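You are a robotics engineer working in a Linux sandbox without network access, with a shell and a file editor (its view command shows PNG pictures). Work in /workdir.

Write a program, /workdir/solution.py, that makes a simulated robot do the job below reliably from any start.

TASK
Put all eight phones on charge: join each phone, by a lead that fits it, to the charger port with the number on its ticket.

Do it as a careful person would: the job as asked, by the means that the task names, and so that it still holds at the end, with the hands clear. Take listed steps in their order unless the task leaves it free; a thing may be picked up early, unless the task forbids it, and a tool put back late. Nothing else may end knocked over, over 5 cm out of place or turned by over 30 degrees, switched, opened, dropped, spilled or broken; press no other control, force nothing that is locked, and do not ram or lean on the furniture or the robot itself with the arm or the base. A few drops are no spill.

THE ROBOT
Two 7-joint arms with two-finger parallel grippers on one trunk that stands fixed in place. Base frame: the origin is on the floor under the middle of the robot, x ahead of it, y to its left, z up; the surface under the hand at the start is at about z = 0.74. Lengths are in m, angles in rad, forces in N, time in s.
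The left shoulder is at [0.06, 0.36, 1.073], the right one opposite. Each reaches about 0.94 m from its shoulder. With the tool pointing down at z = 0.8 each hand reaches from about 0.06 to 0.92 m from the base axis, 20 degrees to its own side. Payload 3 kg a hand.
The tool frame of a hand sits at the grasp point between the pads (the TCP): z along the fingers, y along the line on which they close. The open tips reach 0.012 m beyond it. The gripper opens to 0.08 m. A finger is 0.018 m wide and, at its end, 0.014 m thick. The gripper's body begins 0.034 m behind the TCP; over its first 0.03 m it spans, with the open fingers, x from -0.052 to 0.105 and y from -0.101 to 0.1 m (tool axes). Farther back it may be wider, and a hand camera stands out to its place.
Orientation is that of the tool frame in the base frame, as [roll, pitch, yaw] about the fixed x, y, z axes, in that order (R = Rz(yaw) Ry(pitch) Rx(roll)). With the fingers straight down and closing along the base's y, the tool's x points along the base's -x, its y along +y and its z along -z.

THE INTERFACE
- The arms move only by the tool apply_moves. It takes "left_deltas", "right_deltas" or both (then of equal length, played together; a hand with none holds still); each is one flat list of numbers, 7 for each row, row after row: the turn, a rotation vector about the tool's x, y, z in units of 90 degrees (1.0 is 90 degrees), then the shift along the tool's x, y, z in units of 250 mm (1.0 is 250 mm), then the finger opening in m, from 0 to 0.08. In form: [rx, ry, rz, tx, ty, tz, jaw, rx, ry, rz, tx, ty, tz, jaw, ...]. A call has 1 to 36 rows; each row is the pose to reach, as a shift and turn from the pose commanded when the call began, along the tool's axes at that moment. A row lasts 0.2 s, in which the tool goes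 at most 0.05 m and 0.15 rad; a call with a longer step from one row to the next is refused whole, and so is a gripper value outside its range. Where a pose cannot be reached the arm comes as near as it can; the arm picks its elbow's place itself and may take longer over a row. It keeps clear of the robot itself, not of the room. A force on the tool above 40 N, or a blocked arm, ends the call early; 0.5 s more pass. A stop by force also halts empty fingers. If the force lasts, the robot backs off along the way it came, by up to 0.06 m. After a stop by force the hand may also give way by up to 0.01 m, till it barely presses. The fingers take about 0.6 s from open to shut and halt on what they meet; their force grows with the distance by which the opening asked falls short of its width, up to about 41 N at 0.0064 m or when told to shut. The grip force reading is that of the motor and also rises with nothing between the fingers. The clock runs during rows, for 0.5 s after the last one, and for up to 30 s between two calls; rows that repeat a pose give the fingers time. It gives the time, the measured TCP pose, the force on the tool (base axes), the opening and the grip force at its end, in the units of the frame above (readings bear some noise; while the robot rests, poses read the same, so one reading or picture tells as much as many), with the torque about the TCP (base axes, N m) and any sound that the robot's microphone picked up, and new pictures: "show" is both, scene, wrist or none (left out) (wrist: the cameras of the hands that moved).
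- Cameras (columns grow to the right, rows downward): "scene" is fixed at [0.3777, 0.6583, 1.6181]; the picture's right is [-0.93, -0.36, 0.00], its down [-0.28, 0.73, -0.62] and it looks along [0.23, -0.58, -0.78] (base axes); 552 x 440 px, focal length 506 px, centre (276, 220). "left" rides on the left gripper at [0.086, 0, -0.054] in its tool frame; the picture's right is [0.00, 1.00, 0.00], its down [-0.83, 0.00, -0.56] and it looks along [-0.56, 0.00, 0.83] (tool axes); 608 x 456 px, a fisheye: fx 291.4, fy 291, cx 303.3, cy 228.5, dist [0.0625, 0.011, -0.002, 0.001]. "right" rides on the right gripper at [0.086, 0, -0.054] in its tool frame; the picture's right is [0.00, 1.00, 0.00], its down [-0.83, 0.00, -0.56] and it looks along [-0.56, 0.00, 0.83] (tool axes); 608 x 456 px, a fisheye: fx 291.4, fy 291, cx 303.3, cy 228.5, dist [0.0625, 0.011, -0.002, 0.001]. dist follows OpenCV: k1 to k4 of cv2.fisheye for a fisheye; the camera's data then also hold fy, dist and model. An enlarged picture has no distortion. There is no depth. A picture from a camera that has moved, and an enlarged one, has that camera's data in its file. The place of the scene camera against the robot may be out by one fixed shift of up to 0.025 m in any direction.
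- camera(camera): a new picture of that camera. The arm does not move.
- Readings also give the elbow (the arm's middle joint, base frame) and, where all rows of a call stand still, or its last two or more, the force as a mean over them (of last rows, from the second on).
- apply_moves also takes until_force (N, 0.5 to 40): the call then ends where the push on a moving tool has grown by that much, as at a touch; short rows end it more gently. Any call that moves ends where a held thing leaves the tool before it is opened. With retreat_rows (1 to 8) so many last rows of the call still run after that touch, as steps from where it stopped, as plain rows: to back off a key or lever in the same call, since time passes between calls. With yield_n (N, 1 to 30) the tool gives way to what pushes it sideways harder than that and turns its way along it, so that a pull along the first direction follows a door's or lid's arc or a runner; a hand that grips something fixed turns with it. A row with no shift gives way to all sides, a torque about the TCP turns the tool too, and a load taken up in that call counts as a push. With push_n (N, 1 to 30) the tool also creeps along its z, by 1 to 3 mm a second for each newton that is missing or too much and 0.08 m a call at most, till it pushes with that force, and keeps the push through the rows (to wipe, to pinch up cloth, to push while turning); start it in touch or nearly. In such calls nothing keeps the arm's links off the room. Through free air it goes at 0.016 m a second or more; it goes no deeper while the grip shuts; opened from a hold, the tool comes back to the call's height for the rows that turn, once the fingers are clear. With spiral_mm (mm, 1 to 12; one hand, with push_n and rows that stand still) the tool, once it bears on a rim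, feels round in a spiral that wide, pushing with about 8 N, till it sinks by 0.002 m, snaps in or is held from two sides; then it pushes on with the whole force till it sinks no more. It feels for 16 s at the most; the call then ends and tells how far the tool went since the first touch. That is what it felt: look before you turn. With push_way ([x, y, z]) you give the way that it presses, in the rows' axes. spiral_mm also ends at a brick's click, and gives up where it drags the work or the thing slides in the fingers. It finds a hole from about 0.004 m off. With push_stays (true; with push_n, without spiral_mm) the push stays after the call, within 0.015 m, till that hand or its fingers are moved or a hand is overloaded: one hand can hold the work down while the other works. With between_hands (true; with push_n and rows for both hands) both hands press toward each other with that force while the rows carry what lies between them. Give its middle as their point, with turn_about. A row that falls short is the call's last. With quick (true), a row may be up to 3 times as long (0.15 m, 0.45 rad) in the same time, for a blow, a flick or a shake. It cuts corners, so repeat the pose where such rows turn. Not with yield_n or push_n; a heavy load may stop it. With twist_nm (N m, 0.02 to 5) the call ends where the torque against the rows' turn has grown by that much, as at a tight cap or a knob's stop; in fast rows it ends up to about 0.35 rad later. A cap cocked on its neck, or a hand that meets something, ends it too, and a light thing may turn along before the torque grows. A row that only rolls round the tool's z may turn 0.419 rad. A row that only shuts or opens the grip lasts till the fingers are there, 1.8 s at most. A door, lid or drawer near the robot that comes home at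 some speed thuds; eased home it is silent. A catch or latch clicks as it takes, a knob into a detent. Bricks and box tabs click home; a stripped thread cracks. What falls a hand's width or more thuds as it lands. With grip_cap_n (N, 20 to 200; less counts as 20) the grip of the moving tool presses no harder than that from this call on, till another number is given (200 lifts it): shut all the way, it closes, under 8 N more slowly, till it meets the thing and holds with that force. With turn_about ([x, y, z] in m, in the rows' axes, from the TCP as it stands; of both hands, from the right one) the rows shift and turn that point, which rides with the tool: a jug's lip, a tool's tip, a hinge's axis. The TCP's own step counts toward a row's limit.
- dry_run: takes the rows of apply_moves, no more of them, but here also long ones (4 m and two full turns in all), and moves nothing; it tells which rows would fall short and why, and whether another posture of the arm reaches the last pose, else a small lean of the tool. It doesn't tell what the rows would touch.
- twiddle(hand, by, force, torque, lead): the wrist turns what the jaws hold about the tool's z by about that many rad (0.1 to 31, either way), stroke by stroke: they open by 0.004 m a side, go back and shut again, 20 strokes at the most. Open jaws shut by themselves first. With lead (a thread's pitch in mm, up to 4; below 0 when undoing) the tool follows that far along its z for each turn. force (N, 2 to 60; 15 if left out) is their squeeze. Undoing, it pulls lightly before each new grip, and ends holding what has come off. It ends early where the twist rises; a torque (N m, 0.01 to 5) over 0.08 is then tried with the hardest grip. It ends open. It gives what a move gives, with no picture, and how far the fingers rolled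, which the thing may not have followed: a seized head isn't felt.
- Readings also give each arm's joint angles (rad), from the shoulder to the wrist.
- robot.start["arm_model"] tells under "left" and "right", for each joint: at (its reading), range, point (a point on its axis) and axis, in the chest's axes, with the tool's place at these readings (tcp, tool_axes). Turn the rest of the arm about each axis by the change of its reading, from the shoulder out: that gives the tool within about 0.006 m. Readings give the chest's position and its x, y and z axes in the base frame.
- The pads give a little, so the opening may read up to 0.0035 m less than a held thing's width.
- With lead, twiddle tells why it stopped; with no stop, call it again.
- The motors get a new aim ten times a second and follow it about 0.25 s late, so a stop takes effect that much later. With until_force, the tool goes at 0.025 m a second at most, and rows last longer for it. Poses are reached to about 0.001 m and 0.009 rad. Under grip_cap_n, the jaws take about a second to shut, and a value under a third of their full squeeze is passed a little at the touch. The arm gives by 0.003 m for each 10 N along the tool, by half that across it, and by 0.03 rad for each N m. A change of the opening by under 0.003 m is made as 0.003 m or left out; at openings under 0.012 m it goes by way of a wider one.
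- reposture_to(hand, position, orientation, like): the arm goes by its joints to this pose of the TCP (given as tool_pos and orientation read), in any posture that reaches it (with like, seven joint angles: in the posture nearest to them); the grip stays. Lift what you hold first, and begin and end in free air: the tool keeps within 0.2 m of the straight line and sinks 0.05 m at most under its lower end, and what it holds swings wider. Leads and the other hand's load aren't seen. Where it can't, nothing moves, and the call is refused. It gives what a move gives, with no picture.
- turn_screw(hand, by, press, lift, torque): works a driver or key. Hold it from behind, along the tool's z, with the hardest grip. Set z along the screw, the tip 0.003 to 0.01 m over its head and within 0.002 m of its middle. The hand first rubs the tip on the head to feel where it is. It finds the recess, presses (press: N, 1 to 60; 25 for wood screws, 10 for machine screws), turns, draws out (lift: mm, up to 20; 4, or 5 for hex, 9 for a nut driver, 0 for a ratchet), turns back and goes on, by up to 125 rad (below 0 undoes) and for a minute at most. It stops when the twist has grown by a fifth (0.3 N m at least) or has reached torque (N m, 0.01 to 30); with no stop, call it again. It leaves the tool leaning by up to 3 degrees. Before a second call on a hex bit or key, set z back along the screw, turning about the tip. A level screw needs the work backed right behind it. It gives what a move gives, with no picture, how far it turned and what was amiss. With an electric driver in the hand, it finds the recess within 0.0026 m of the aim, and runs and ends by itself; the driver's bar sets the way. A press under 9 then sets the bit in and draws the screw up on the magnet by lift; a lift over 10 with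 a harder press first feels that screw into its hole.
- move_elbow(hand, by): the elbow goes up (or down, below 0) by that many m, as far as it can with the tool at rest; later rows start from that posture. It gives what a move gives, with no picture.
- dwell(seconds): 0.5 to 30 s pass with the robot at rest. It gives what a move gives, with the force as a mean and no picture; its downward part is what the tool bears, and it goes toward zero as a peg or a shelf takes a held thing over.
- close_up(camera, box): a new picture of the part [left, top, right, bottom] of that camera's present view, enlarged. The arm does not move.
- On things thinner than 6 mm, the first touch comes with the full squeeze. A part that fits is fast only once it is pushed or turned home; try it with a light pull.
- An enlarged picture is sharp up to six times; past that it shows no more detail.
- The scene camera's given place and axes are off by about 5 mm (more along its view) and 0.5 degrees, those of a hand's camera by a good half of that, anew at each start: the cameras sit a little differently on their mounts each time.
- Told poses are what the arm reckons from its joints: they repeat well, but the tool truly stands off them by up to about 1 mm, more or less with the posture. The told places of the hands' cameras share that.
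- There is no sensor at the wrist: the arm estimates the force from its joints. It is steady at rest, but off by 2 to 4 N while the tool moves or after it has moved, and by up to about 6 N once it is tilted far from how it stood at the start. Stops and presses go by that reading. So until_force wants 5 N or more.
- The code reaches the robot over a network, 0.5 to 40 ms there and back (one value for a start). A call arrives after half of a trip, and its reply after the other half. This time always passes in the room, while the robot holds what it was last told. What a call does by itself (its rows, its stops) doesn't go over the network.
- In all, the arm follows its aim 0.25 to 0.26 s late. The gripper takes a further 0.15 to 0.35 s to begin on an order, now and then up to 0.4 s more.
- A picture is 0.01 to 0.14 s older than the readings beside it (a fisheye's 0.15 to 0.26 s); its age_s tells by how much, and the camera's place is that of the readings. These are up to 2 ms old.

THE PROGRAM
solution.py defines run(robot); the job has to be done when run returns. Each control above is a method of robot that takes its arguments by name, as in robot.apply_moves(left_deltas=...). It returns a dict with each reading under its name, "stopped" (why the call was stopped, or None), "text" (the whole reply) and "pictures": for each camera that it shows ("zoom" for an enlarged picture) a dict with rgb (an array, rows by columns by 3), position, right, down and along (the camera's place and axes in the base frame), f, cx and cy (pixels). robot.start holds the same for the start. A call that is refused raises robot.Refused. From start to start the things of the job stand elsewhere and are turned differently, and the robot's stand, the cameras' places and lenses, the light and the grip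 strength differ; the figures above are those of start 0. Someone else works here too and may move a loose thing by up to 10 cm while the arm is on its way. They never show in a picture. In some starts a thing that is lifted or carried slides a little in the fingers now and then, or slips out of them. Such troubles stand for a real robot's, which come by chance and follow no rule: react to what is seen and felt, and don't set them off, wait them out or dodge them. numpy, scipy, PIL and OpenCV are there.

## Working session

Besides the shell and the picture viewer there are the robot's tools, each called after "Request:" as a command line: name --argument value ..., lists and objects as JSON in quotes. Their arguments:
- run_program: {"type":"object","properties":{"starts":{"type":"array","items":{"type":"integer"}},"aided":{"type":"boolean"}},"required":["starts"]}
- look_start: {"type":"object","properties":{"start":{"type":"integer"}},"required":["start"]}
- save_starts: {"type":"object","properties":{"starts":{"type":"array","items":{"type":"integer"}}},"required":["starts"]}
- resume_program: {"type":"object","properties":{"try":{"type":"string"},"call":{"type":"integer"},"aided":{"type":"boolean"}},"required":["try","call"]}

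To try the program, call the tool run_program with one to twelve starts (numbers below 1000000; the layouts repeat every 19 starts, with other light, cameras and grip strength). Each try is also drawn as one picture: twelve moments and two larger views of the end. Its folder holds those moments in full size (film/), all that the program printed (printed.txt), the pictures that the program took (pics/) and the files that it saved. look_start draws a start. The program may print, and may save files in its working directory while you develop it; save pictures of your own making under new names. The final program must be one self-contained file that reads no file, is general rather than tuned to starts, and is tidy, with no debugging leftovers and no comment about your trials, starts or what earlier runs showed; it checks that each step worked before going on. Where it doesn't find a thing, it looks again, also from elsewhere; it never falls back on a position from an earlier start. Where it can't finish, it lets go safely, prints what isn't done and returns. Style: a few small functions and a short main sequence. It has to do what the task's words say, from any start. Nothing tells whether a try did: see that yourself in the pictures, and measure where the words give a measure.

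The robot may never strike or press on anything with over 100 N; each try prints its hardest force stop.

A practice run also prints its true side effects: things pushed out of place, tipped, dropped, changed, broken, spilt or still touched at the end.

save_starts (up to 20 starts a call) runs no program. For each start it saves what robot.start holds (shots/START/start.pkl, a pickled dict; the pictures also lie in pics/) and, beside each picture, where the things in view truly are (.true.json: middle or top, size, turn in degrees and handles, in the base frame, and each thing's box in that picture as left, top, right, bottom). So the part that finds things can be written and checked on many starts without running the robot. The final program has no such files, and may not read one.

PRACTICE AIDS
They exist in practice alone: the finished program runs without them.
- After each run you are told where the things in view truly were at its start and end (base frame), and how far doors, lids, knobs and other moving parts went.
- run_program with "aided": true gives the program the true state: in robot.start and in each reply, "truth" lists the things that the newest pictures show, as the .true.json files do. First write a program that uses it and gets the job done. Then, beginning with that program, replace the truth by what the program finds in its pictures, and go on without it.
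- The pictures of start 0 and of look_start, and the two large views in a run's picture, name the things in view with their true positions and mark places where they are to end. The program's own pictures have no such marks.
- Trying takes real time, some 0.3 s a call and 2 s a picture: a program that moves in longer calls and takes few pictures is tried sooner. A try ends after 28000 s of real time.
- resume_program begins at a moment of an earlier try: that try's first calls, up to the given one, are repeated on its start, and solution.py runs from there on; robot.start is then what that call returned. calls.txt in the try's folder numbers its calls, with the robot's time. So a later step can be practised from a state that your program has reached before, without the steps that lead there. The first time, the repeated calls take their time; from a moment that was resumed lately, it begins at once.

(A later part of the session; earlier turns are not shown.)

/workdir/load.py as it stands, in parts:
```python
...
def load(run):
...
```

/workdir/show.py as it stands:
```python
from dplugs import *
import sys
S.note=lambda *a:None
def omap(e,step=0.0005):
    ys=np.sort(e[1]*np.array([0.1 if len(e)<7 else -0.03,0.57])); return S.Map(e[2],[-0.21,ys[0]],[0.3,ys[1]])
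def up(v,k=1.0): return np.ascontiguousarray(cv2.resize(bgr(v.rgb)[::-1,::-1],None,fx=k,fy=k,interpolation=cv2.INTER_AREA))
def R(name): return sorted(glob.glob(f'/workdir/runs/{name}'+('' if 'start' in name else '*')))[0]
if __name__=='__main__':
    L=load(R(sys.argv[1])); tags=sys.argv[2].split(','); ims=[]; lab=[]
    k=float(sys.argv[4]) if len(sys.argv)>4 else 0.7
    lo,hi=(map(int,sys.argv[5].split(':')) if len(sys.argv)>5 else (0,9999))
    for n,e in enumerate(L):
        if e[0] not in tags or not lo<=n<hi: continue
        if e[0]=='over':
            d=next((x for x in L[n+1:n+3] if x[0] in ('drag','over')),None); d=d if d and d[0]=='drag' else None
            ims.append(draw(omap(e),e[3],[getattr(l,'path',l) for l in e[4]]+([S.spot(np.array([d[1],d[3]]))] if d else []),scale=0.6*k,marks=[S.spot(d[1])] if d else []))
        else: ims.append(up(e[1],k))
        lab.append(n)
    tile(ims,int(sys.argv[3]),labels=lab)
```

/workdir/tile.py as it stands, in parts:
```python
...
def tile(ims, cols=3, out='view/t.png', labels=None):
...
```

Request:
resume_program --try "053_start41" --call 229

```text
start 41: the program ran to its end; ended at 409 s after 65 calls; force stops 0; side effects: none; picture: runs/067_start41/film.png
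truly, at the start (base frame, m): short white lead middle [0.442, 0.242, 0.742]; white usb a plug middle [0.601, 0.224, 0.744], turned -112.0 degrees; white usb c plug middle [0.527, 0.219, 0.743], turned -112.0 degrees; short white lead middle [0.594, -0.363, 0.746]; white usb a plug middle [0.73, -0.289, 0.744], turned -61.0 degrees; white usb c plug middle [0.688, -0.349, 0.743], turned -61.0 degrees; short black lead middle [0.521, 0.416, 0.739]; black usb a plug middle [0.674, 0.37, 0.744], turned -112.0 degrees; black round plug middle [0.602, 0.364, 0.745], turned -112.0 degrees; short white lead middle [0.444, -0.383, 0.742]; white usb a plug middle [0.6, -0.415, 0.744], turned -106.0 degrees; white usb c plug middle [0.528, -0.427, 0.743], turned -106.0 degrees; short white lead middle [0.409, 0.31, 0.742]; white usb a plug middle [0.567, 0.287, 0.744], turned -103.0 degrees; white usb c plug middle [0.495, 0.271, 0.743], turned -103.0 degrees; short black lead middle [0.456, -0.276, 0.742]
truly, at the end (base frame, m): short white lead middle [0.526, 0.053, 0.805]; white usb a plug middle [0.685, -0.026, 0.876], turned -92.0 degrees; white usb c plug middle [0.462, 0.058, 0.773], turned -90.0 degrees; short white lead middle [0.594, -0.363, 0.746]; white usb a plug middle [0.73, -0.289, 0.744], turned -61.0 degrees; white usb c plug middle [0.688, -0.349, 0.743], turned -61.0 degrees; short black lead middle [0.569, 0.045, 0.822]; black usb a plug middle [0.685, 0.005, 0.876], turned -91.0 degrees; black round plug middle [0.563, -0.031, 0.822], turned -90.0 degrees; short white lead middle [0.444, -0.383, 0.742]; white usb a plug middle [0.6, -0.415, 0.744], turned -106.0 degrees; white usb c plug middle [0.528, -0.427, 0.743], turned -106.0 degrees; short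 white lead middle [0.584, 0.042, 0.825]; white usb a plug middle [0.685, -0.059, 0.876], turned -90.0 degrees; white usb c plug middle [0.562, 0.057, 0.819], turned -90.0 degrees; short black lead middle [0.456, -0.276, 0.742]
```

```bash
cd /workdir; cat runs/067*/out.txt | cut -c1-250; tail -5 runs/067*/printed.txt; cat > dtag.py <<'EOF'
from show import *
# dtag.py RUN tags cols scale [lo:hi]
ims=[];lab=[]
lo,hi=(map(int,sys.argv[5].split(':')) if len(sys.argv)>5 else (0,9999))
for r in sorted(glob.glob('/workdir/runs/'+sys.argv[1]+'*')):
  for n,e in enumerate(load(r)):
    if e[0] in sys.argv[2].split(',') and lo<=n<hi:
        ims.append(up(e[1],float(sys.argv[4]))); lab.append(f'{r[-2:]}:{n} {e[0]}'+(' %.2f %.1f'%(e[3],e[4]*1e3) if e[0]=='gap' else ''))
tile(ims,int(sys.argv[3]),labels=lab)
EOF
python dtag.py 067 top,g,rackview 6 0.5
```

```text
glance [ 0.65  0.56 -0.07  0.67]
False
tickets [ 0.74  0.74 -0.12  0.79] [(3, 0.8, array([ 0.014,  0.007,  0.003, -0.006,  0.003,  0.016]))]
PUT BACK 3 [ 0.014   0.0068  0.003  -0.0064  0.0033  0.0165] False
at phone [-0.3  0.4  0.3]
at phone 0.0718
lined False [14.5  6.5  3.9]
lined False [-19.1  -0.4   6. ]
slid False [ 0.6 -0.4  4.6]
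tickets [0.72 0.73 0.78 0.71] []
seats 4A:0.86 4p:0.66/0.71/0.0 2A:0.82 2p:0.56/0.74/0.5 3A:0.84 3p:0.75/0.83/2.5
PRESS 3 1
at plug [ 0.2 -0.4 -0.3]
at plug 0.0113
press 9 True -1.5
press 24 True 0.7
tickets [0.72 0.74 0.78 0.72] []
seats 4A:0.87 4p:0.66/0.67/0.5 2A:0.78 2p:0.54/0.70/0.5 3A:0.85 3p:0.65/0.93/1.0
[(4, [True, True], False), (2, [True, True], False), (3, [True, True], False), (1, [False, False], False)]
```

View /workdir/view/t.png

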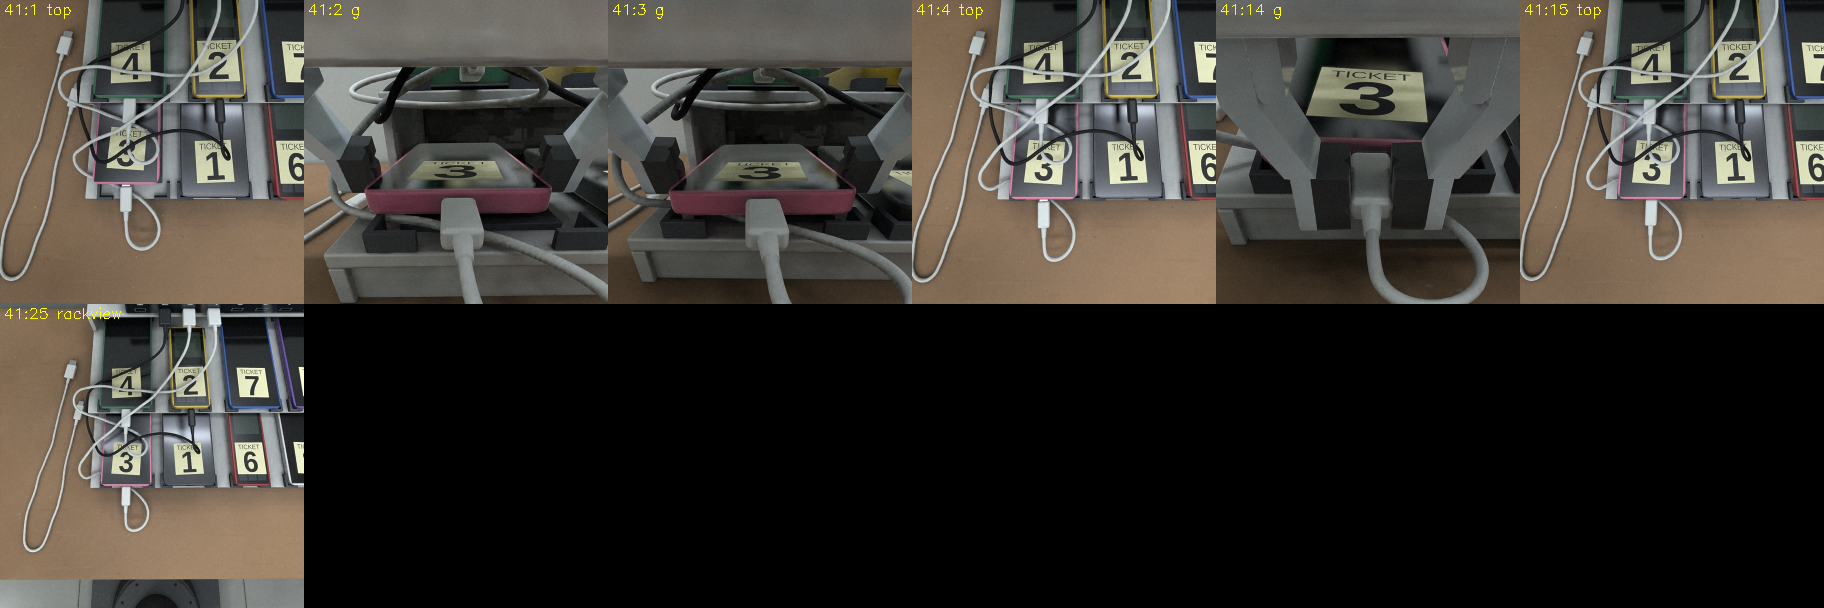

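```bash
cd /workdir && sh mk.sh && wc -l src/*.py solution.py && cat lg.py && cat src/a_core.py
```

```text
   222 src/a_core.py
   185 src/b_rack.py
    35 src/b_ticket.py
   207 src/c_plugs.py
   168 src/d_leads.py
    40 src/dev_log.py
    16 src/dev_main.py
   138 src/e_plan.py
    49 src/explore_base.py
   360 src/f_hands.py
   192 src/g_check.py
   163 src/g_job.py
    69 src/x_exp1.py
    31 src/x_exp10.py
    38 src/x_exp11.py
    34 src/x_exp12.py
    44 src/x_exp13.py
    11 src/x_exp14.py
    18 src/x_exp15.py
    18 src/x_exp16.py
    15 src/x_exp17.py
    16 src/x_exp18.py
    27 src/x_exp19.py
    16 src/x_exp2.py
     9 src/x_exp20.py
    18 src/x_exp21.py
    20 src/x_exp22.py
    20 src/x_exp23.py
    16 src/x_exp24.py
    13 src/x_exp25.py
    12 src/x_exp26.py
    18 src/x_exp27.py
    22 src/x_exp28.py
     9 src/x_exp29.py
    29 src/x_exp3.py
    12 src/x_exp30.py
    14 src/x_exp31.py
    23 src/x_exp32.py
    30 src/x_exp33.py
    17 src/x_exp34.py
    12 src/x_exp35.py
    12 src/x_exp36.py
    14 src/x_exp4.py
    12 src/x_exp5.py
    12 src/x_exp6.py
    30 src/x_exp7.py
    18 src/x_exp8.py
    22 src/x_exp9.py
    55 src/x_help.py
     8 src/x_setup.py
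    36 src/x_survey.py
     8 src/x_t.py
  1726 solution.py
  4359 total
import sys,re,glob
# compact log: one line per step
for r in sys.argv[1:]:
  for d in sorted(glob.glob(f'/workdir/runs/{r}'+('' if 'start' in r else '_*'))):
    print('#####',d.split('/')[-1]); line=''
    for l in open(d+'/out.txt'):
        l=l.strip(); m=re.match(r'(#\d+) leads (\d+) (\[.*\]) (\d+)',l)
        if m:
            print(line); line=f"{m[1]} t{m[2]} "+','.join(re.findall(r"'([^']*)'",m[3]))
        elif l.startswith(('phone','choices','down','check','seated')): 
            if l.startswith('down') and 'True' in l: line+=' dn'+re.findall(r'-?[\d.]+',l)[2]
        elif l.startswith('way'):
            m=re.search(r'\] \d+ \[ ?(\S+) +(\S+) .*\] (\S+)',l); line+=' '+l.split()[1].upper()+(f'({float(m[1]):.2f},{float(m[2]):.2f},{m[3]})' if m else '')
        elif l.startswith('close'):
            m=re.search(r'hd (\S+) yaw (\S+) roll (\S+) pitch (\S+) low (\S+) score (\S+)',l); sk=float(m[2])-float(m[1])
            line+=f' {l.split()[1][0]}'+(f' sk{sk:.1f}' if abs(sk)>.06 else '')+(f' r{m[3]}' if abs(float(m[3]))>.06 else '')+(f' p{m[4]}' if abs(float(m[4]))>.06 else '')+(f' low{m[5]}' if abs(float(m[5]))>1.3 else '')+(f' s{m[6]}' if float(m[6])<.6 else '')
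        elif l.startswith('width'): line+=' w'+l.split()[1]
        elif ' port ' in l and l.startswith('#'): line+=' '+l.split()[0]+(' L'+l.split('lift ')[1].split()[0] if 'lift' in l else '')+(' y'+l.split('aside ')[1].split()[0]+('' if float(l.split('score ')[1].split()[0])>.3 else '?') if 'aside' in l else '')
        elif l.startswith('hang'): line+=' h'+l[6:-2]
        elif l.startswith('push'):
            dd=re.findall(r'\[([^\]]*)\]',l)[0].split()[0]
            if l.split()[1]=='9': line+=' s'+dd
            elif 'snap' not in l: line+=' NO'+l.split()[1]+':'+dd
        elif l=='shake': line+=' SHAKE'
        elif l.startswith('touch'): line+=' SWEEP'
        elif l.startswith('swept'): pass
        elif l.startswith('drag'):
            v=[complex(a.replace(' ','')) for a in re.findall(r'-?[\d.]+ *[+-][\d.]+ *j',l)]; line+=f' c{v[0].real:.0f} {v[1].real:.2f},{v[1].imag:.2f}>{v[3].real:.2f},{v[3].imag:.2f}'
        elif l.startswith('cable'): line+=' cw'+str(round(float(l.split()[2])*1e3,1))
        elif l.startswith('== in'): line+=' IN'+''.join(l.split()[2:4])
        elif l.startswith('helper width'): line+=' hw'+l.split()[2]
        elif l.startswith('helper'): line+=' H'+('!'+l[7:l.index(']')+1] if 'True' in l else '')
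        elif l.startswith('turned'): pass
        elif l.startswith('regripped'): line+=' rw'+l.split()[1]
        elif l.startswith('put'): line+=' put'
        else: line+=' | '+l.replace('; looking again','').replace('the fingers did not close on','no grip on')[:110]
    print(line)
"""Put eight phones on charge: join each one to the charger port that its ticket names."""
from collections import namedtuple
from contextlib import suppress
from itertools import combinations, product

import numpy as np
import cv2
from scipy import ndimage
from scipy.optimize import least_squares, linear_sum_assignment, minimize
from scipy.spatial import cKDTree
from scipy.spatial.transform import Rotation

UP = np.array([0.0, 0.0, 1.0])
TABLE_Z = 0.74
FINGER_TIP = 0.012      # how far the fingers reach beyond the TCP
NEAR, FAR = 0.3, 0.79   # how near to and far from its shoulder an upright hand can work


class Failed(Exception):
    """A step did not work."""


# ---------------------------------------------------------------- geometry

def turn(yaw=0.0, pitch=0.0, roll=0.0):
    """Axes of a thing that heads along yaw, with its nose raised by pitch."""
    return Rotation.from_euler('xyz', [roll, -pitch, yaw]).as_matrix()


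def tool_axes(yaw=0.0, pitch=0.0, roll=0.0):
    """Fingers down, camera looking along yaw; pitch leans the finger tips that way."""
    return turn(yaw, pitch, roll) @ np.diag([-1.0, 1.0, -1.0])


def wrap(angle):
    return (angle + np.pi) % (2 * np.pi) - np.pi


def flat(points):
    """Places on the table as complex numbers."""
    return np.asarray(points)[..., :2] @ [1, 1j]


def spot(place, z=0.0):
    return np.stack([place.real, place.imag, z + 0 * place.real], axis=-1)


def ramp(value, low, high):
    return np.clip((value - low) / (high - low), 0, 1)


def plane(origin, down, across, rows, cols):
    """A grid of points in space: origin + rows * down + cols * across."""
    return (np.asarray(origin) + np.multiply.outer(rows, down)[:, None]
            + np.multiply.outer(cols, across)[None])


def span(half, step):
    n = round(half / step)
    return np.arange(-n, n + 1) * step


def peak(score):
    """Row and column of the highest score, to a fraction of a cell."""
    index = np.unravel_index(np.argmax(score), score.shape)
    place = np.array(index, float)
    for axis, i in enumerate(index):
        if 0 < i < score.shape[axis] - 1:
            a, b, c = np.moveaxis(score, axis, -1)[index[:axis] + index[axis + 1:]][i - 1:i + 2]
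            place[axis] += 0.5 * (a - c) / min(a - 2 * b + c, -1e-9)
    return place


# ---------------------------------------------------------------- cameras and arms

class View:
    """An enlarged (pinhole) picture of a hand's camera, with the mount's error taken out."""

    def __init__(self, picture, arm):
        self.rgb = np.ascontiguousarray(picture['rgb'])
        self.f = float(picture['f'])
        self.centre = np.array([picture['cx'], picture['cy']]) - 0.5
        self.told_pos, self.told_axes = arm.camera_pose(picture)
        self.correct(arm.mount_error)

    def correct(self, mount_error):
        self.pos = self.told_pos + self.told_axes @ mount_error[:3]
        self.axes = self.told_axes @ Rotation.from_rotvec(mount_error[3:]).as_matrix()

    def project(self, points):
        local = (points - self.pos) @ self.axes
        return local[..., :2] / np.maximum(local[..., 2:], 1e-6) * self.f + self.centre

    def inset(self, points):
        """How many pixels inside the picture's border points show."""
        pixels = self.project(points)
        return np.minimum(pixels, np.array(self.rgb.shape[1::-1]) - 1 - pixels).min(axis=-1)

    def sees(self, points, margin=0):
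        return self.inset(points) >= margin

    def sample(self, grid):
        """The colours seen at a grid of points in space."""
        pixels = self.project(grid).astype(np.float32)
        return cv2.remap(self.rgb, pixels[..., 0], pixels[..., 1], cv2.INTER_LINEAR,
                         borderMode=cv2.BORDER_REPLICATE).astype(np.float32)


class Arm:
    """One arm with its gripper and camera. Poses are in the frame set by use_frame, at first the base frame."""

    def __init__(self, robot, name, sounds):
        self.robot, self.name, self.side = robot, name, 1 if name == 'left' else -1
        self.reply, self.lens = robot.start, robot.start['pictures'][name]
        self.jaw, self.sounds, self.posture = 0.08, sounds, list(robot.start[name + '_joint angles'])
        self.use_frame(np.zeros(3), np.eye(3))
        pos, axes = self.camera_pose(self.lens)
        self.mount_pos, self.mount_axes = self.axes.T @ (pos - self.pos), self.axes.T @ axes
        self.mount_error = np.zeros(6)

    def use_frame(self, origin, axes):
        self.origin, self.frame = origin, axes
        self.shoulder = flat(([0.06, self.side * 0.36, 0] - origin) @ axes)
        self.read(self.reply)

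    def camera_pose(self, picture):
        axes = Rotation.from_matrix(np.array([picture['right'], picture['down'], picture['along']], float).T)
        return (picture['position'] - self.origin) @ self.frame, self.frame.T @ axes.as_matrix()

    def read(self, reply):
        self.reply = reply
        self.pos = (reply[self.name + '_tool_pos'] - self.origin) @ self.frame
        self.axes = self.frame.T @ Rotation.from_euler('xyz', reply[self.name + '_orientation']).as_matrix()
        self.force, self.width = reply[self.name + '_force'] @ self.frame, reply[self.name + '_width']
        return reply

    def reachable(self, pos):
        """The nearest place to pos that is not too close to the shoulder."""
        out, least = flat(pos) - self.shoulder, NEAR - 0.02 + 0.025 * ramp(pos[2] + self.origin[2] - TABLE_Z, 0.03, 0.12)
        return spot(self.shoulder + out * max(least / abs(out), 1), pos[2])

    def play(self, rows, **options):
        """Run rows of (turn, shift), given in the frame's axes from the present pose."""
        deltas = [[*(spin @ self.axes / (np.pi / 2)), *(shift @ self.axes / 0.25), self.jaw] for spin, shift in rows]
        return self.read(self.listen(self.robot.apply_moves(**{self.name + '_deltas': np.ravel(deltas).tolist()}, **options)))

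    def spin_to(self, axes):
        return np.zeros(3) if axes is None else Rotation.from_matrix(axes @ self.axes.T).as_rotvec()

    def straight(self, pos, axes, step, rest=0, **options):
        """Go straight to a pose, at most step m a row, then stand still for rest rows; gives whether nothing stopped it."""
        for _ in range(4):
            spin = self.spin_to(axes)
            count = int(max(np.linalg.norm(pos - self.pos) / step, np.linalg.norm(spin) / 0.13)) + 1
            shares = (np.minimum(np.arange(1, count + rest + 1), count) / count)[:36]
            rows = [(spin * s, self.reachable(self.pos + s * (pos - self.pos)) - self.pos) for s in shares]
            if self.play(rows, **options)['stopped'] or shares[-1] == 1:
                break
        return not self.reply['stopped']

    def move(self, pos, axes=None, step=0.035, **options):
        """Go to a pose, by way of the wrist's middle if the short way round would overturn it."""
        middle = -0.4 * self.side
        direct = abs(wrap(np.angle(flat(-self.axes[:, 0])) - middle) + self.spin_to(axes)[2]) <= np.pi
        return (direct or self.straight((self.pos + pos) / 2, tool_axes(middle), step)) and self.straight(pos, axes, step, **options)

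    def go(self, pos, axes=None, **options):
        """Move through free air, and fail unless the hand gets there."""
        pos = self.reachable(pos)
        arrived = self.move(pos, axes, **options) and np.linalg.norm(self.pos - pos) < 0.01
        if not arrived or np.linalg.norm(self.spin_to(axes)) > 0.1:
            raise Failed(f'the {self.name} hand did not get to {np.round(pos, 3)}: {self.reply["stopped"] or "out of reach"}')

    def rise(self, height):
        if self.pos[2] < height - 0.005:
            self.move(spot(flat(self.pos), height))

    def unwind(self):
        """Bring the elbow back upright where it has swung aside, and open it where it is folded shut."""
        joints, out = self.name + '_joint angles', flat(self.pos) - self.shoulder
        if self.reply[joints][3] > 3:
            self.move(self.pos + spot(0.04 * out / abs(out)))
        if abs(self.reply[joints][2]) > 0.7:
            with suppress(self.robot.Refused):
                self.read(self.robot.reposture_to(hand=self.name, position=list(self.reply[self.name + '_tool_pos']),
                                                  orientation=list(self.reply[self.name + '_orientation']), like=self.posture))

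    def listen(self, reply):
        self.sounds += [line for line in reply['text'].splitlines() if line.startswith('heard')]
        return reply

    def heard(self, sound):
        """Whether this sound has come since it was last asked for."""
        count, self.sounds[:] = len(self.sounds), [line for line in self.sounds if sound not in line]
        return len(self.sounds) < count

    def grip(self, opening):
        self.jaw = float(opening)
        self.move(self.pos, rest=3)

    def holds(self, width):
        """Whether the fingers are shut on a thing about this wide."""
        return self.jaw == 0 and -0.0022 < self.width - width < 0.0004

    def pixels(self, points):
        """Where points lie in the hand camera's present fisheye view."""
        local = (points - self.pos - self.axes @ self.mount_pos) @ (self.axes @ self.mount_axes)
        radius = np.maximum(np.hypot(local[:, 0], local[:, 1]), 1e-9)
        angle = np.arctan2(radius, local[:, 2])
        bent = angle * np.polyval([*self.lens['dist'][::-1], 1.0], angle ** 2)
        return local[:, :2] * (bent / radius)[:, None] * self.lens['f'] + [self.lens['cx'], self.lens['cy']]

    def look(self, points, margin=0.0):
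        """An enlarged picture that takes in these points, with a margin in m round them."""
        corners = margin * np.vstack([np.eye(3), -np.eye(3)])
        pixels = self.pixels((np.reshape(points, (-1, 1, 3)) + corners).reshape(-1, 3))
        size = np.array(self.lens['rgb'].shape[1::-1])
        low = np.clip(pixels.min(0), 0, size - 40)
        high = np.clip(pixels.max(0), low + 40, size)
        reply = self.listen(self.robot.close_up(camera=self.name, box=[*low.tolist(), *high.tolist()]))
        return View(reply['pictures']['zoom'], self)
```

```bash
cd /workdir && cat src/g_check.py src/g_job.py src/dev_main.py src/dev_log.py
```

```text
# ---------------------------------------------------------------- the phones, and keeping them in order

FLUSH = 0.0011      # how far a plug that is home may seem to stand out
SHOWS = {'A': 0.5, 'C': 0.38, 'round': 0.35}    # how plainly the outline of a plug in its port shows at least
ON_BRACKETS = np.array([0, 0, 0.004, 0, -0.03, 0])      # how a phone's pose differs while its front lies on the brackets


class Phone:
    """A phone, and for the two ends of its lead: their kinds of plug, their ports and whether they sit in them."""

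    def __init__(self, ticket, socket, port):
        self.number, self.face, self.kinds = ticket.number, ticket.face, KINDS[:2] if socket == 'C' else KINDS[2:]
        self.home, self.to_port = np.r_[ticket.middle, 0, 0, 0], port - ticket.middle
        self.seated, self.presses, self.fetches = [False, False], [0, 0], 0
        self.lies(self.home, astray=False)

    def lies(self, pose, astray):
        """Note the pose of the phone's ticket, and whether that is out of its cradle."""
        self.pose, self.axes, self.astray = pose, turn(*pose[3:]), astray
        self.ports = (CHARGER_PORTS[self.number - 1], pose[:3] + self.axes @ self.to_port)


def unfinished(phones):
    return [phone for phone in phones if not all(phone.seated)]


def find_phone(arm, slot, ticket):
    """Look at a phone's end, from further views if need be, for the kind and place of the port halfway up it."""
    for offset in ([-0.05, 0, 0.06], [-0.07, 0.02, 0.06], [-0.04, -0.02, 0.09]):
        arm.go(slot + offset, tool_axes(), rest=2)
        view = arm.look(slot + 0.006 * UP, 0.03)
        finds = {name: find_port(view, slot + height * UP, name) for name, height in PORT_HEIGHTS.items()}
        name = max(finds, key=lambda name: finds[name][1] - 80 * abs(2 * PORT_HEIGHTS[name] - (ticket.middle - slot)[2]))
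        note('phone', view, slot); print('phone', ticket.number, name, finds[name][0], [round(float(f[1]), 2) for f in finds.values()], ticket.middle - slot)  # dev
        if finds[name][1] > PLAIN:
            return Phone(ticket, name, finds[name][0])
    return Phone(ticket, name, slot + PORT_HEIGHTS[name] * UP)


def find_phones(arm, tickets):
    """The phones on this arm's side: the upper row first, as finished leads come to lie over it."""
    slots = [4, 5, 0, 1] if arm.side > 0 else [7, 6, 3, 2]
    arm.go(SLOTS[slots[0]] + [-0.05, 0, 0.15], tool_axes())
    phones = [find_phone(arm, SLOTS[slot], tickets[slot]) for slot in slots]
    park(arm)
    return phones


def all_in_place(arm, phones):
    """Whether a glance from the post shows each ticket where it was last."""
    view = arm.look([phone.pose[:3] for phone in phones], 0.03)
    note('glance', view); print('glance', np.round([likeness([view], phone.face, phone.pose) for phone in phones], 2))  # dev
    return all(likeness([view], phone.face, phone.pose) > 0.35 for phone in phones)


def over_rack(arm, x, z, pitch):
    arm.jaw = 0.08
    arm.rise(0.18)
    arm.move(np.array([x, arm.side * 0.088, z]), tool_axes(0, pitch), rest=2)


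def find_strays(arm, phones):
    """Look at the rack from two places, and note where phones have got to that no longer lie where they were."""
    views = []
    for post in ((0.15, 0.26, -0.3), (0.04, 0.25, -0.1)):
        over_rack(arm, *post)
        views.append(arm.look([[x, arm.side * y, z] for x, z in ((-0.1, 0), (0.2, 0.09)) for y in (-0.03, 0.24)]))
    note('top', *views, [(p.face, p.pose) for p in phones])  # dev
    for _ in phones:    # the plainest first, as one phone may hide another
        finds = [(*find_ticket(views, phone.face, arm.side, np.array([other.pose[:3] for other in phones if other is not phone])), phone)
                 for phone in phones if likeness(views, phone.face, phone.pose) < 0.55]
        print('tickets', np.round([likeness(views, p.face, p.pose) for p in phones], 2), [(p.number, round(float(s), 2), (q - p.home).round(3)) for s, q, p in finds])  # dev
        finds = [find for find in finds if find[0] > 0.45 and abs(flat(find[1] - find[2].pose)) > 0.003]
        if finds:
            _, pose, phone = max(finds, key=lambda find: find[0])
            phone.lies(pose, astray=True)
        if len(finds) < 2:
            break
    return [phone for phone in phones if likeness(views, phone.face, phone.pose) > 0.2]


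def can_slide_back(phone):
    """Whether a stray phone still lies on its shelf with its far end, roughly straight and within the hand's reach."""
    far_end = phone.pose[:3] + 0.1 * phone.axes[:, 0]
    return phone.fetches < 3 and abs(phone.pose[3]) < 0.7 and far_end[2] > phone.home[2] - 0.012 and phone.pose[0] < phone.home[0] + 0.04


def grip_phone(arm, phone):
    """Take a phone by its sides, close behind its port."""
    axes, behind = phone.axes @ tool_axes(0, 0.4), np.clip(0.04 + phone.home[0] - phone.pose[0], 0.014, 0.04)
    pos = phone.ports[1] + phone.axes @ [behind, 0, 0.001] - FINGER_TIP * axes[:, 2]
    arm.jaw = 0.08 if phone.kinds[1].name == 'C' else 0.062
    arm.go(spot(flat(pos) - 0.05, 0.22), axes)
    arm.go(pos + [-0.005, 0, 0.022], axes, step=0.025)
    arm.move(pos, axes, until_force=10, rest=1)
    print('at phone', (1e3 * (arm.pos - pos)).round(1))  # dev
    if arm.pos[2] < pos[2] + 0.004:
        arm.grip(0)
    print('at phone', arm.width); note('g', arm.look(arm.pos + arm.axes @ [-0.006, 0, 0.008], 0.06))  # dev
    if arm.jaw or arm.width < 0.04:
        raise Failed(f'the fingers did not get hold of phone {phone.number}')


def press(arm, goal):
    """Push the held plug firmly, no farther than the arm gives beyond goal."""
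    for force in (9, 24):
        arm.move(np.array([goal + 0.011, *arm.pos[1:]]), until_force=force, step=0.001)
        print('press', force, arm.reply['stopped'] is not None, round(1e3 * (arm.pos[0] - goal), 1))  # dev


def put_back(arm, phone):
    """Slide a stray phone into its cradle as far as it goes: by its plug if that lies before the cradle, else by its sides."""
    phone.fetches += 1
    shift = phone.pose - phone.home
    by_plug = phone.seated[1] and shift[0] < 0
    print('PUT BACK', phone.number, shift, by_plug)  # dev
    if by_plug:
        grip_seated(arm, phone, 1)
    else:
        grip_phone(arm, phone)
    axes, home = phone.axes.T @ arm.axes, phone.home[:3] + (arm.pos - phone.pose[:3]) @ phone.axes
    if shift[0] > 0 and abs(shift[1]) < 0.002 and abs(shift[3]) < 0.04:     # still between its front brackets
        arm.move(np.array([home[0] - 0.004, *arm.pos[1:]]), until_force=8, step=0.002)
    else:
        before = home + [min(shift[0], -0.02), 0, 0.005]
        for pos in (spot(flat(arm.pos), max(arm.pos[2], before[2])), before):
            arm.move(pos, axes if pos is before else None, until_force=10, step=0.003)
            print('lined', arm.reply['stopped'] is not None, (1e3 * (arm.pos - home)).round(1))  # dev
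        arm.move(home + [0.002, 0, 0.0045], turn(0, -0.03 * (not by_plug)) @ axes, until_force=8, step=0.002)
    short = min(arm.pos[0] - home[0], 0)
    print('slid', arm.reply['stopped'] is not None, (1e3 * (arm.pos - home)).round(1)); note('g', arm.look(arm.pos + arm.axes @ [-0.006, 0, 0.008], 0.06))  # dev
    if by_plug and short > -0.02:
        press(arm, arm.pos[0] + 0.002)
    release(arm, 0.004 if by_plug else 0.012)
    phone.lies(phone.home + (short < -0.003) * (ON_BRACKETS + [short, 0, 0, 0, 0, 0]), astray=short < -0.02)


def stands_out(view, phone):
    """How plainly a phone's plug shows from above, and how far it stands out, measured from the ticket."""
    shifts = [np.array([x, y, 0, 0, 0, 0]) for x, y in product(span(0.003, 0.00025), span(0.002, 0.001))]
    shift = max(shifts, key=lambda shift: likeness([view], phone.face, phone.pose + shift))
    return seat(view, phone.kinds[1], phone.ports[1] + shift[:3])


def loose_plugs(arm, phones):
    """The plugs that ought to be home but don't show so, from the front or from above; each as (phone, end)."""
    plugs = [(phone, end) for phone in phones for end in (0, 1) if phone.seated[end] and not (end and phone.astray)]
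    over_rack(arm, -0.02, 0.2, 0.2)
    views = {(phone, end): arm.look(phone.ports[end] - [BODY, 0, 0], 0.032) for phone, end in plugs}
    for (phone, end), view in views.items(): note('check', view, phone.ports[end], phone.kinds[end].name, True)  # dev
    shows = {(phone, end): seat(view, phone.kinds[end], phone.ports[end])[0] for (phone, end), view in views.items()}
    front = dict(shows); gaps = {}  # dev
    for upper, post in ((False, (0.06, 0.22, -0.15)), (True, (0.15, 0.24, -0.3))):
        over_rack(arm, *post)
        for phone in (phone for phone, end in plugs if end and upper == (phone.home[2] > 0.06)):
            view = arm.look(phone.ports[1] + [0.016, 0, 0], 0.05)
            plain, out = stands_out(view, phone)
            note('gap', view, phone.ports[1], plain, out); gaps[phone, 1] = '/%.2f/%.1f' % (plain, out * 1e3)  # dev
            shows[phone, 1] = 0 if plain > SHOWS[phone.kinds[1].name] and out > FLUSH else max(shows[phone, 1], plain)
    print('seats', ' '.join('%d%s:%.2f%s' % (p.number, 'Ap'[e], front[p, e], gaps.get((p, e), '')) for p, e in plugs))  # dev
    return [(phone, end) for phone, end in plugs if shows[phone, end] < SHOWS[phone.kinds[end].name]]


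def mend_one(arm, phones):
    """Put one stray phone back or press one loose plug home; gives whether there was any to do."""
    seen = find_strays(arm, phones)
    for phone in phones:
        if phone.astray and can_slide_back(phone):
            put_back(arm, phone)
            return True
    for phone, end in loose_plugs(arm, phones):
        if phone.presses[end] < 2 and (phone in seen or not end):
            phone.presses[end] += 1
            print('PRESS', phone.number, end)  # dev
            grip_seated(arm, phone, end)
            press(arm, arm.pos[0] + 0.002)
            release(arm, 0.004)
            return True
    return False


def mend(arm, phones):
    """Look at the phones and their plugs, and put right what is amiss, till nothing is left that can be."""
    for _ in range(10):
        try:
            if not mend_one(arm, phones):
                return
        except Failed as failure:
            print(f'{failure}; looking again')
            let_go(arm, 0.004)

# ---------------------------------------------------------------- the job

STEPS = 30      # the most looks and moves spent on one side at a time


def survey(arm, phones, former, tried):
    """Look at the table and make out the leads on it."""
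    scene, anchors = look_down(arm), []
    for phone, end in product(phones, (0, 1)):
        if phone.seated[end] and not all(phone.seated):
            anchors.append(Plug(phone.kinds[end], *scene.low + scene.cells(phone.ports[end] - [BODY, 0, 0]) * scene.step, 0))
            anchors[-1].phone, anchors[-1].score = phone, 20
    table = Table(arm, scene, anchors, [phone.kinds[0].shade for phone in unfinished(phones)], former, tried)
    note('over', arm.side, arm.views, table.plugs, table.leads, anchors, former)  # dev
    print('leads', round(arm.reply['time']), [(''.join('-' if not p else p.kind.name[0] + '!' * int(abs(p.roll) > 1) + '*' * bool(p.phone) for p in l.plugs), round(next(c for o in scene.offers for c, _, m in o if m.path is l.path) + 8 * sum(p.score for p in l.plugs if p))) for l in table.leads], len(table.plugs))  # dev
    return table


def too_early(phone, waiting):
    """How much better it is to leave this phone for later: most of all if its lead would run across an open upper port."""
    return 0.5 * waiting.index(phone) + 2.5 * any(other is not phone and other.ports[1][0] > 0.05
                                                  and abs(other.ports[1][1] - phone.ports[0][1]) < 0.012 for other in waiting)


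def choose(table, phones):
    """The lead to work on and the phone it is for: a begun lead first, then one that lies on top and is easy to grip."""
    waiting, choices = [phone for phone in phones if not any(phone.seated)], []
    for lead in table.leads:
        begun = [plug.phone for plug in lead.plugs if plug and plug.phone]
        if begun:
            return lead, begun[0]
        cost = 3 * lead.burden + sum(1.5 * table.tries(flat(plug.pos)) if plug else 5 for plug in lead.plugs) + table.awkward(lead)
        choices += [(cost + too_early(phone, waiting), lead, phone) for phone in waiting if phone.kinds[0].shade == lead.shade]
        print('choices', round(float(lead.burden), 1), round(float(table.awkward(lead)), 1), round(float(cost), 1))  # dev
    if not choices:
        raise Failed('no lead for the remaining phones is in sight')
    return min(choices, key=lambda choice: choice[0])[1:]


def connect_charger(arm, helper, table, lead, phone, hold):
    """Lift the lead that is held by its charger end clear of the others, let it down on top of them and plug that end in."""
    hang_out(arm, table.free_place(lead, 1.5 * arm.side, phone.ports[0]) + 0.02 + 0.02j * arm.side, -arm.side, lead.burden)
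    plug_in(arm, helper, hold, phone, 0)


def connect(arm, helper, table, lead, phone, yaw):
    """Pick up the end of a lead that is to go in next and plug it in; if it can only be gripped askew, lay it straight."""
    end = int(phone.seated[0])
    plug = inspect(arm, lead.plugs[end], yaw)
    yaw = grip_yaw(arm, flat(plug.pos), plug.heading)
    if yaw is None:
        raise Failed('the hand has no room at the plug')
    skew, hold = abs(wrap(yaw - plug.heading)), take_plug(arm, plug, yaw, lean_for(arm, phone.ports[end]))
    if skew > 0.5:
        yaw = arm.side * (1 - np.pi if skew > np.pi / 2 else end)
        put_down(arm, table.free_place(lead, yaw, phone.ports[0] if end else None), yaw, hold.lean * (skew < np.pi / 2))
    elif end:
        lift_off(arm)
        plug_in(arm, helper, hold, phone, end)
    else:
        connect_charger(arm, helper, table, lead, phone, hold)


def take_anywhere(arm, table, lead):
    """Get hold of a loose lead by its cable or else by its phone end; gives how long it will hang from the hand."""
    grips, plug = table.cable_grips(lead, int(lead.plugs[0] is None)), lead.plugs[1]
    grip = min(grips, key=lambda grip: grip.cost, default=None)
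    yaw = grip_yaw(arm, flat(plug.pos), plug.heading) if plug and not table.crowded(plug) else None
    if yaw is not None and (not grip or grip.cost > 6 + 8 * table.tries(flat(plug.pos))):
        table.tried.append(flat(plug.pos))
        take_plug(arm, inspect(arm, plug, yaw), yaw, 0)
        return LEAD_LENGTH
    if not grip:
        raise Failed('a lead offers no place to grip it')
    take_cable(arm, table, grip)
    return max(grip.length, LEAD_LENGTH - grip.length)


def start_over(arm, helper, table, lead, phone):
    """Lift a lead, out of its port or off the table, till it hangs free, and lay it out anew."""
    print('fetch back', phone.seated)  # dev
    if phone.seated[0]:
        return connect_charger(arm, helper, table, lead, phone, unplug(arm, phone, 0))
    length, lane = LEAD_LENGTH, 1j * table.free_place(lead, 0).imag
    if phone.seated[1]:
        unplug(arm, phone, 1)
    else:
        length = take_anywhere(arm, table, lead)
    hang_out(arm, 0.2 + lane, 0, lead.burden)
    arm.go(spot(0.2 + lane, length + 0.03), step=0.02)
    put_down(arm, -0.02 + lane, 0)


def take_back(arm, table, lead, phone):
    """Unplug a begun lead that another one has caught on, and lay it down: the other comes free when lifted by its own end."""
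    print('take back')  # dev
    place = table.free_place(lead, 0.5 * arm.side)
    unplug(arm, phone, 0)
    arm.rise(0.2)
    put_down(arm, place, 0.5 * arm.side)
    table.tried += [place + 0.006] * 4


def advance(arm, helper, table, lead, phone):
    """Plug in a lead's next end, or else lay it out so that this can be done; each try at one place takes another way."""
    end = int(phone.seated[0])
    if end and lead.burden > 0.4:
        return take_back(arm, table, lead, phone)
    plug = None if phone.seated[1] else lead.plugs[end]
    place = flat((plug or lead.plugs[1 - end]).pos)
    tries = table.tries(place)
    table.tried.append(place)
    yaw = grip_yaw(arm, place, plug.heading) if plug and on_table(plug.pos, 0.006) else None
    pull = table.plan_pull(lead, end) if plug and (yaw is None or tries or table.crowded(plug)) else None
    ways = (['grip'] * (yaw is not None) + ['pull'] * bool(pull))[::-1 if pull and table.crowded(plug) else 1]
    ways = (ways + ways)[:3 - end] + ['start over']
    way = ways[tries % len(ways)]
    print('way', way[:5], ways, tries, plug and plug.pos, plug and round(plug.heading, 2))  # dev
    if way == 'grip':
        connect(arm, helper, table, lead, phone, yaw)
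    elif way == 'pull':
        drag(arm, table, pull)
    else:
        start_over(arm, helper, table, lead, phone)


def charge_side(arm, helper, phones):
    """Connect these phones, looking at the table before each step, and at the rack if it seems amiss or all are in."""
    leads, tried = [], []
    for _ in range(STEPS):
        try:
            take_post(arm)
            if arm.heard('pop') or not unfinished(phones) or not all_in_place(arm, phones):
                mend(arm, phones)
                if not unfinished(phones):
                    break
                take_post(arm)
            if _ > DEV_STEPS: break  # dev
            table = survey(arm, phones, leads, tried)
            leads, seated = table.leads, np.sum([phone.seated for phone in phones])
            advance(arm, helper, table, *choose(table, phones))
            if np.sum([phone.seated for phone in phones]) > seated:
                tried.clear()
        except Failed as failure:
            print(f'{failure}; looking again')
            give_up(arm)
    rackview(arm)  # dev
    park(arm)


def run(robot):
    sounds = []
    left, right = Arm(robot, 'left', sounds), Arm(robot, 'right', sounds)
    locate_rack([left, right])
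    tickets = calibrate([left, right])
    save_state([left, right], [tuple(t) for t in tickets])  # dev
    sides = [(left, right, find_phones(left, tickets)), (right, left, find_phones(right, tickets))]
    for side in sides + sides[:1]:
        if side is sides[0] and DEV_ONCE and any(p.seated[0] for p in sides[1][2]) and unfinished(side[2]): break  # dev
        charge_side(*side)
    undone = [phone.number for *_, phones in sides for phone in unfinished(phones)]
    print(f'Not on charge: tickets {undone}' if undone else 'All eight phones are on charge.')
def rackview(arm):
    arm.jaw = 0.08; arm.rise(0.22)
    arm.move(np.array([0.12, arm.side * 0.1, 0.36]), tool_axes(0, -0.25), rest=2)
    note('rackview', arm.look([[x, arm.side * y, z] for x, z in ((-0.14, 0), (0.23, 0.14)) for y in (-0.06, 0.25)]))
_play = Arm.play
def _p(self, rows, **o):
    r = _play(self, rows, **o); _calls[0] += 1
    hs = [l for l in r['text'].splitlines() if l.startswith('heard') and 'snap' not in l]
    if hs or (r['stopped'] and not o): print('  !!', round(r['time'], 1), self.name, self.pos, r['stopped'], hs)
    return r
_calls = [0]
Arm.play = _p
_run = run
def run(robot):
    try: _run(robot)
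    finally: dump()

# ================= development only
import pickle, json, time, copy
np.set_printoptions(precision=4, suppress=True, linewidth=170)
LOG = []; _snd = []
DEV_STEPS = 17; DEV_ONCE = True
_zooms = [0]
_vinit = View.__init__
def _vi(self, picture, arm):
    _vinit(self, picture, arm); self.index = _zooms[0]; _zooms[0] += 1
View.__init__ = _vi
View.__getstate__ = lambda self: {k: v for k, v in self.__dict__.items() if k != 'rgb'}
def note(tag, *data):
    LOG.append((tag,) + tuple(copy.deepcopy(d) if isinstance(d, (list, Plug, View)) else d for d in data))
    with open('out.txt', 'a') as f: f.write('#%d ' % (len(LOG) - 1) if tag in ('over', 'port') else '')
def dump():
    class P(pickle.Pickler):
        def persistent_id(self, o):
            if isinstance(o, View): return ('view', {k: v for k, v in o.__dict__.items() if k != 'rgb'})
            if isinstance(o, Kind): return ('kind', KINDS.index(o))
            if isinstance(o, Lead): return ('lead', tuple(o))
            if isinstance(o, Phone): return ('phone', o.number)
            if type(o).__module__ == View.__module__ and hasattr(o, '__dict__') and not isinstance(o, type):
                return ('obj', type(o).__name__, {k: v for k, v in o.__dict__.items() if k not in ('robot', 'lens', 'reply')})
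    with open('log.pkl', 'wb') as f: P(f).dump(LOG)
    open('nzoom.txt', 'w').write(str(_zooms[0]))
Kind.__deepcopy__ = lambda self, memo: self
_out = []
def print(*a):
    _out.append(' '.join(str(x) for x in a))
    with open('out.txt', 'a') as f: f.write(_out[-1] + '\n')
def save_state(arms, extra=None):
    pickle.dump(([(a.origin, a.frame, a.mount_error, a.mount_pos, a.mount_axes, {k: v for k, v in a.lens.items()}) for a in arms], extra), open('state.pkl', 'wb'))
def load_state(robot, run):
    st, extra = pickle.load(open('/workdir/runs/%s/state.pkl' % run, 'rb')); arms = []
    for name, (o, f, e, mp, ma, lens) in zip(('left', 'right'), st):
        a = Arm.__new__(Arm); a.robot, a.name, a.side = robot, name, 1 if name == 'left' else -1
        a.reply, a.lens, a.mount_error, a.mount_pos, a.mount_axes = robot.start, lens, e, mp, ma
        a.sounds = _snd; a.posture = [0.056, -0.356, -0.014, 2.199, -0.005, 1.299, 0.044]; a.use_frame(o, f); a.jaw = round(a.width, 3); arms.append(a)
    return arms, extra
```

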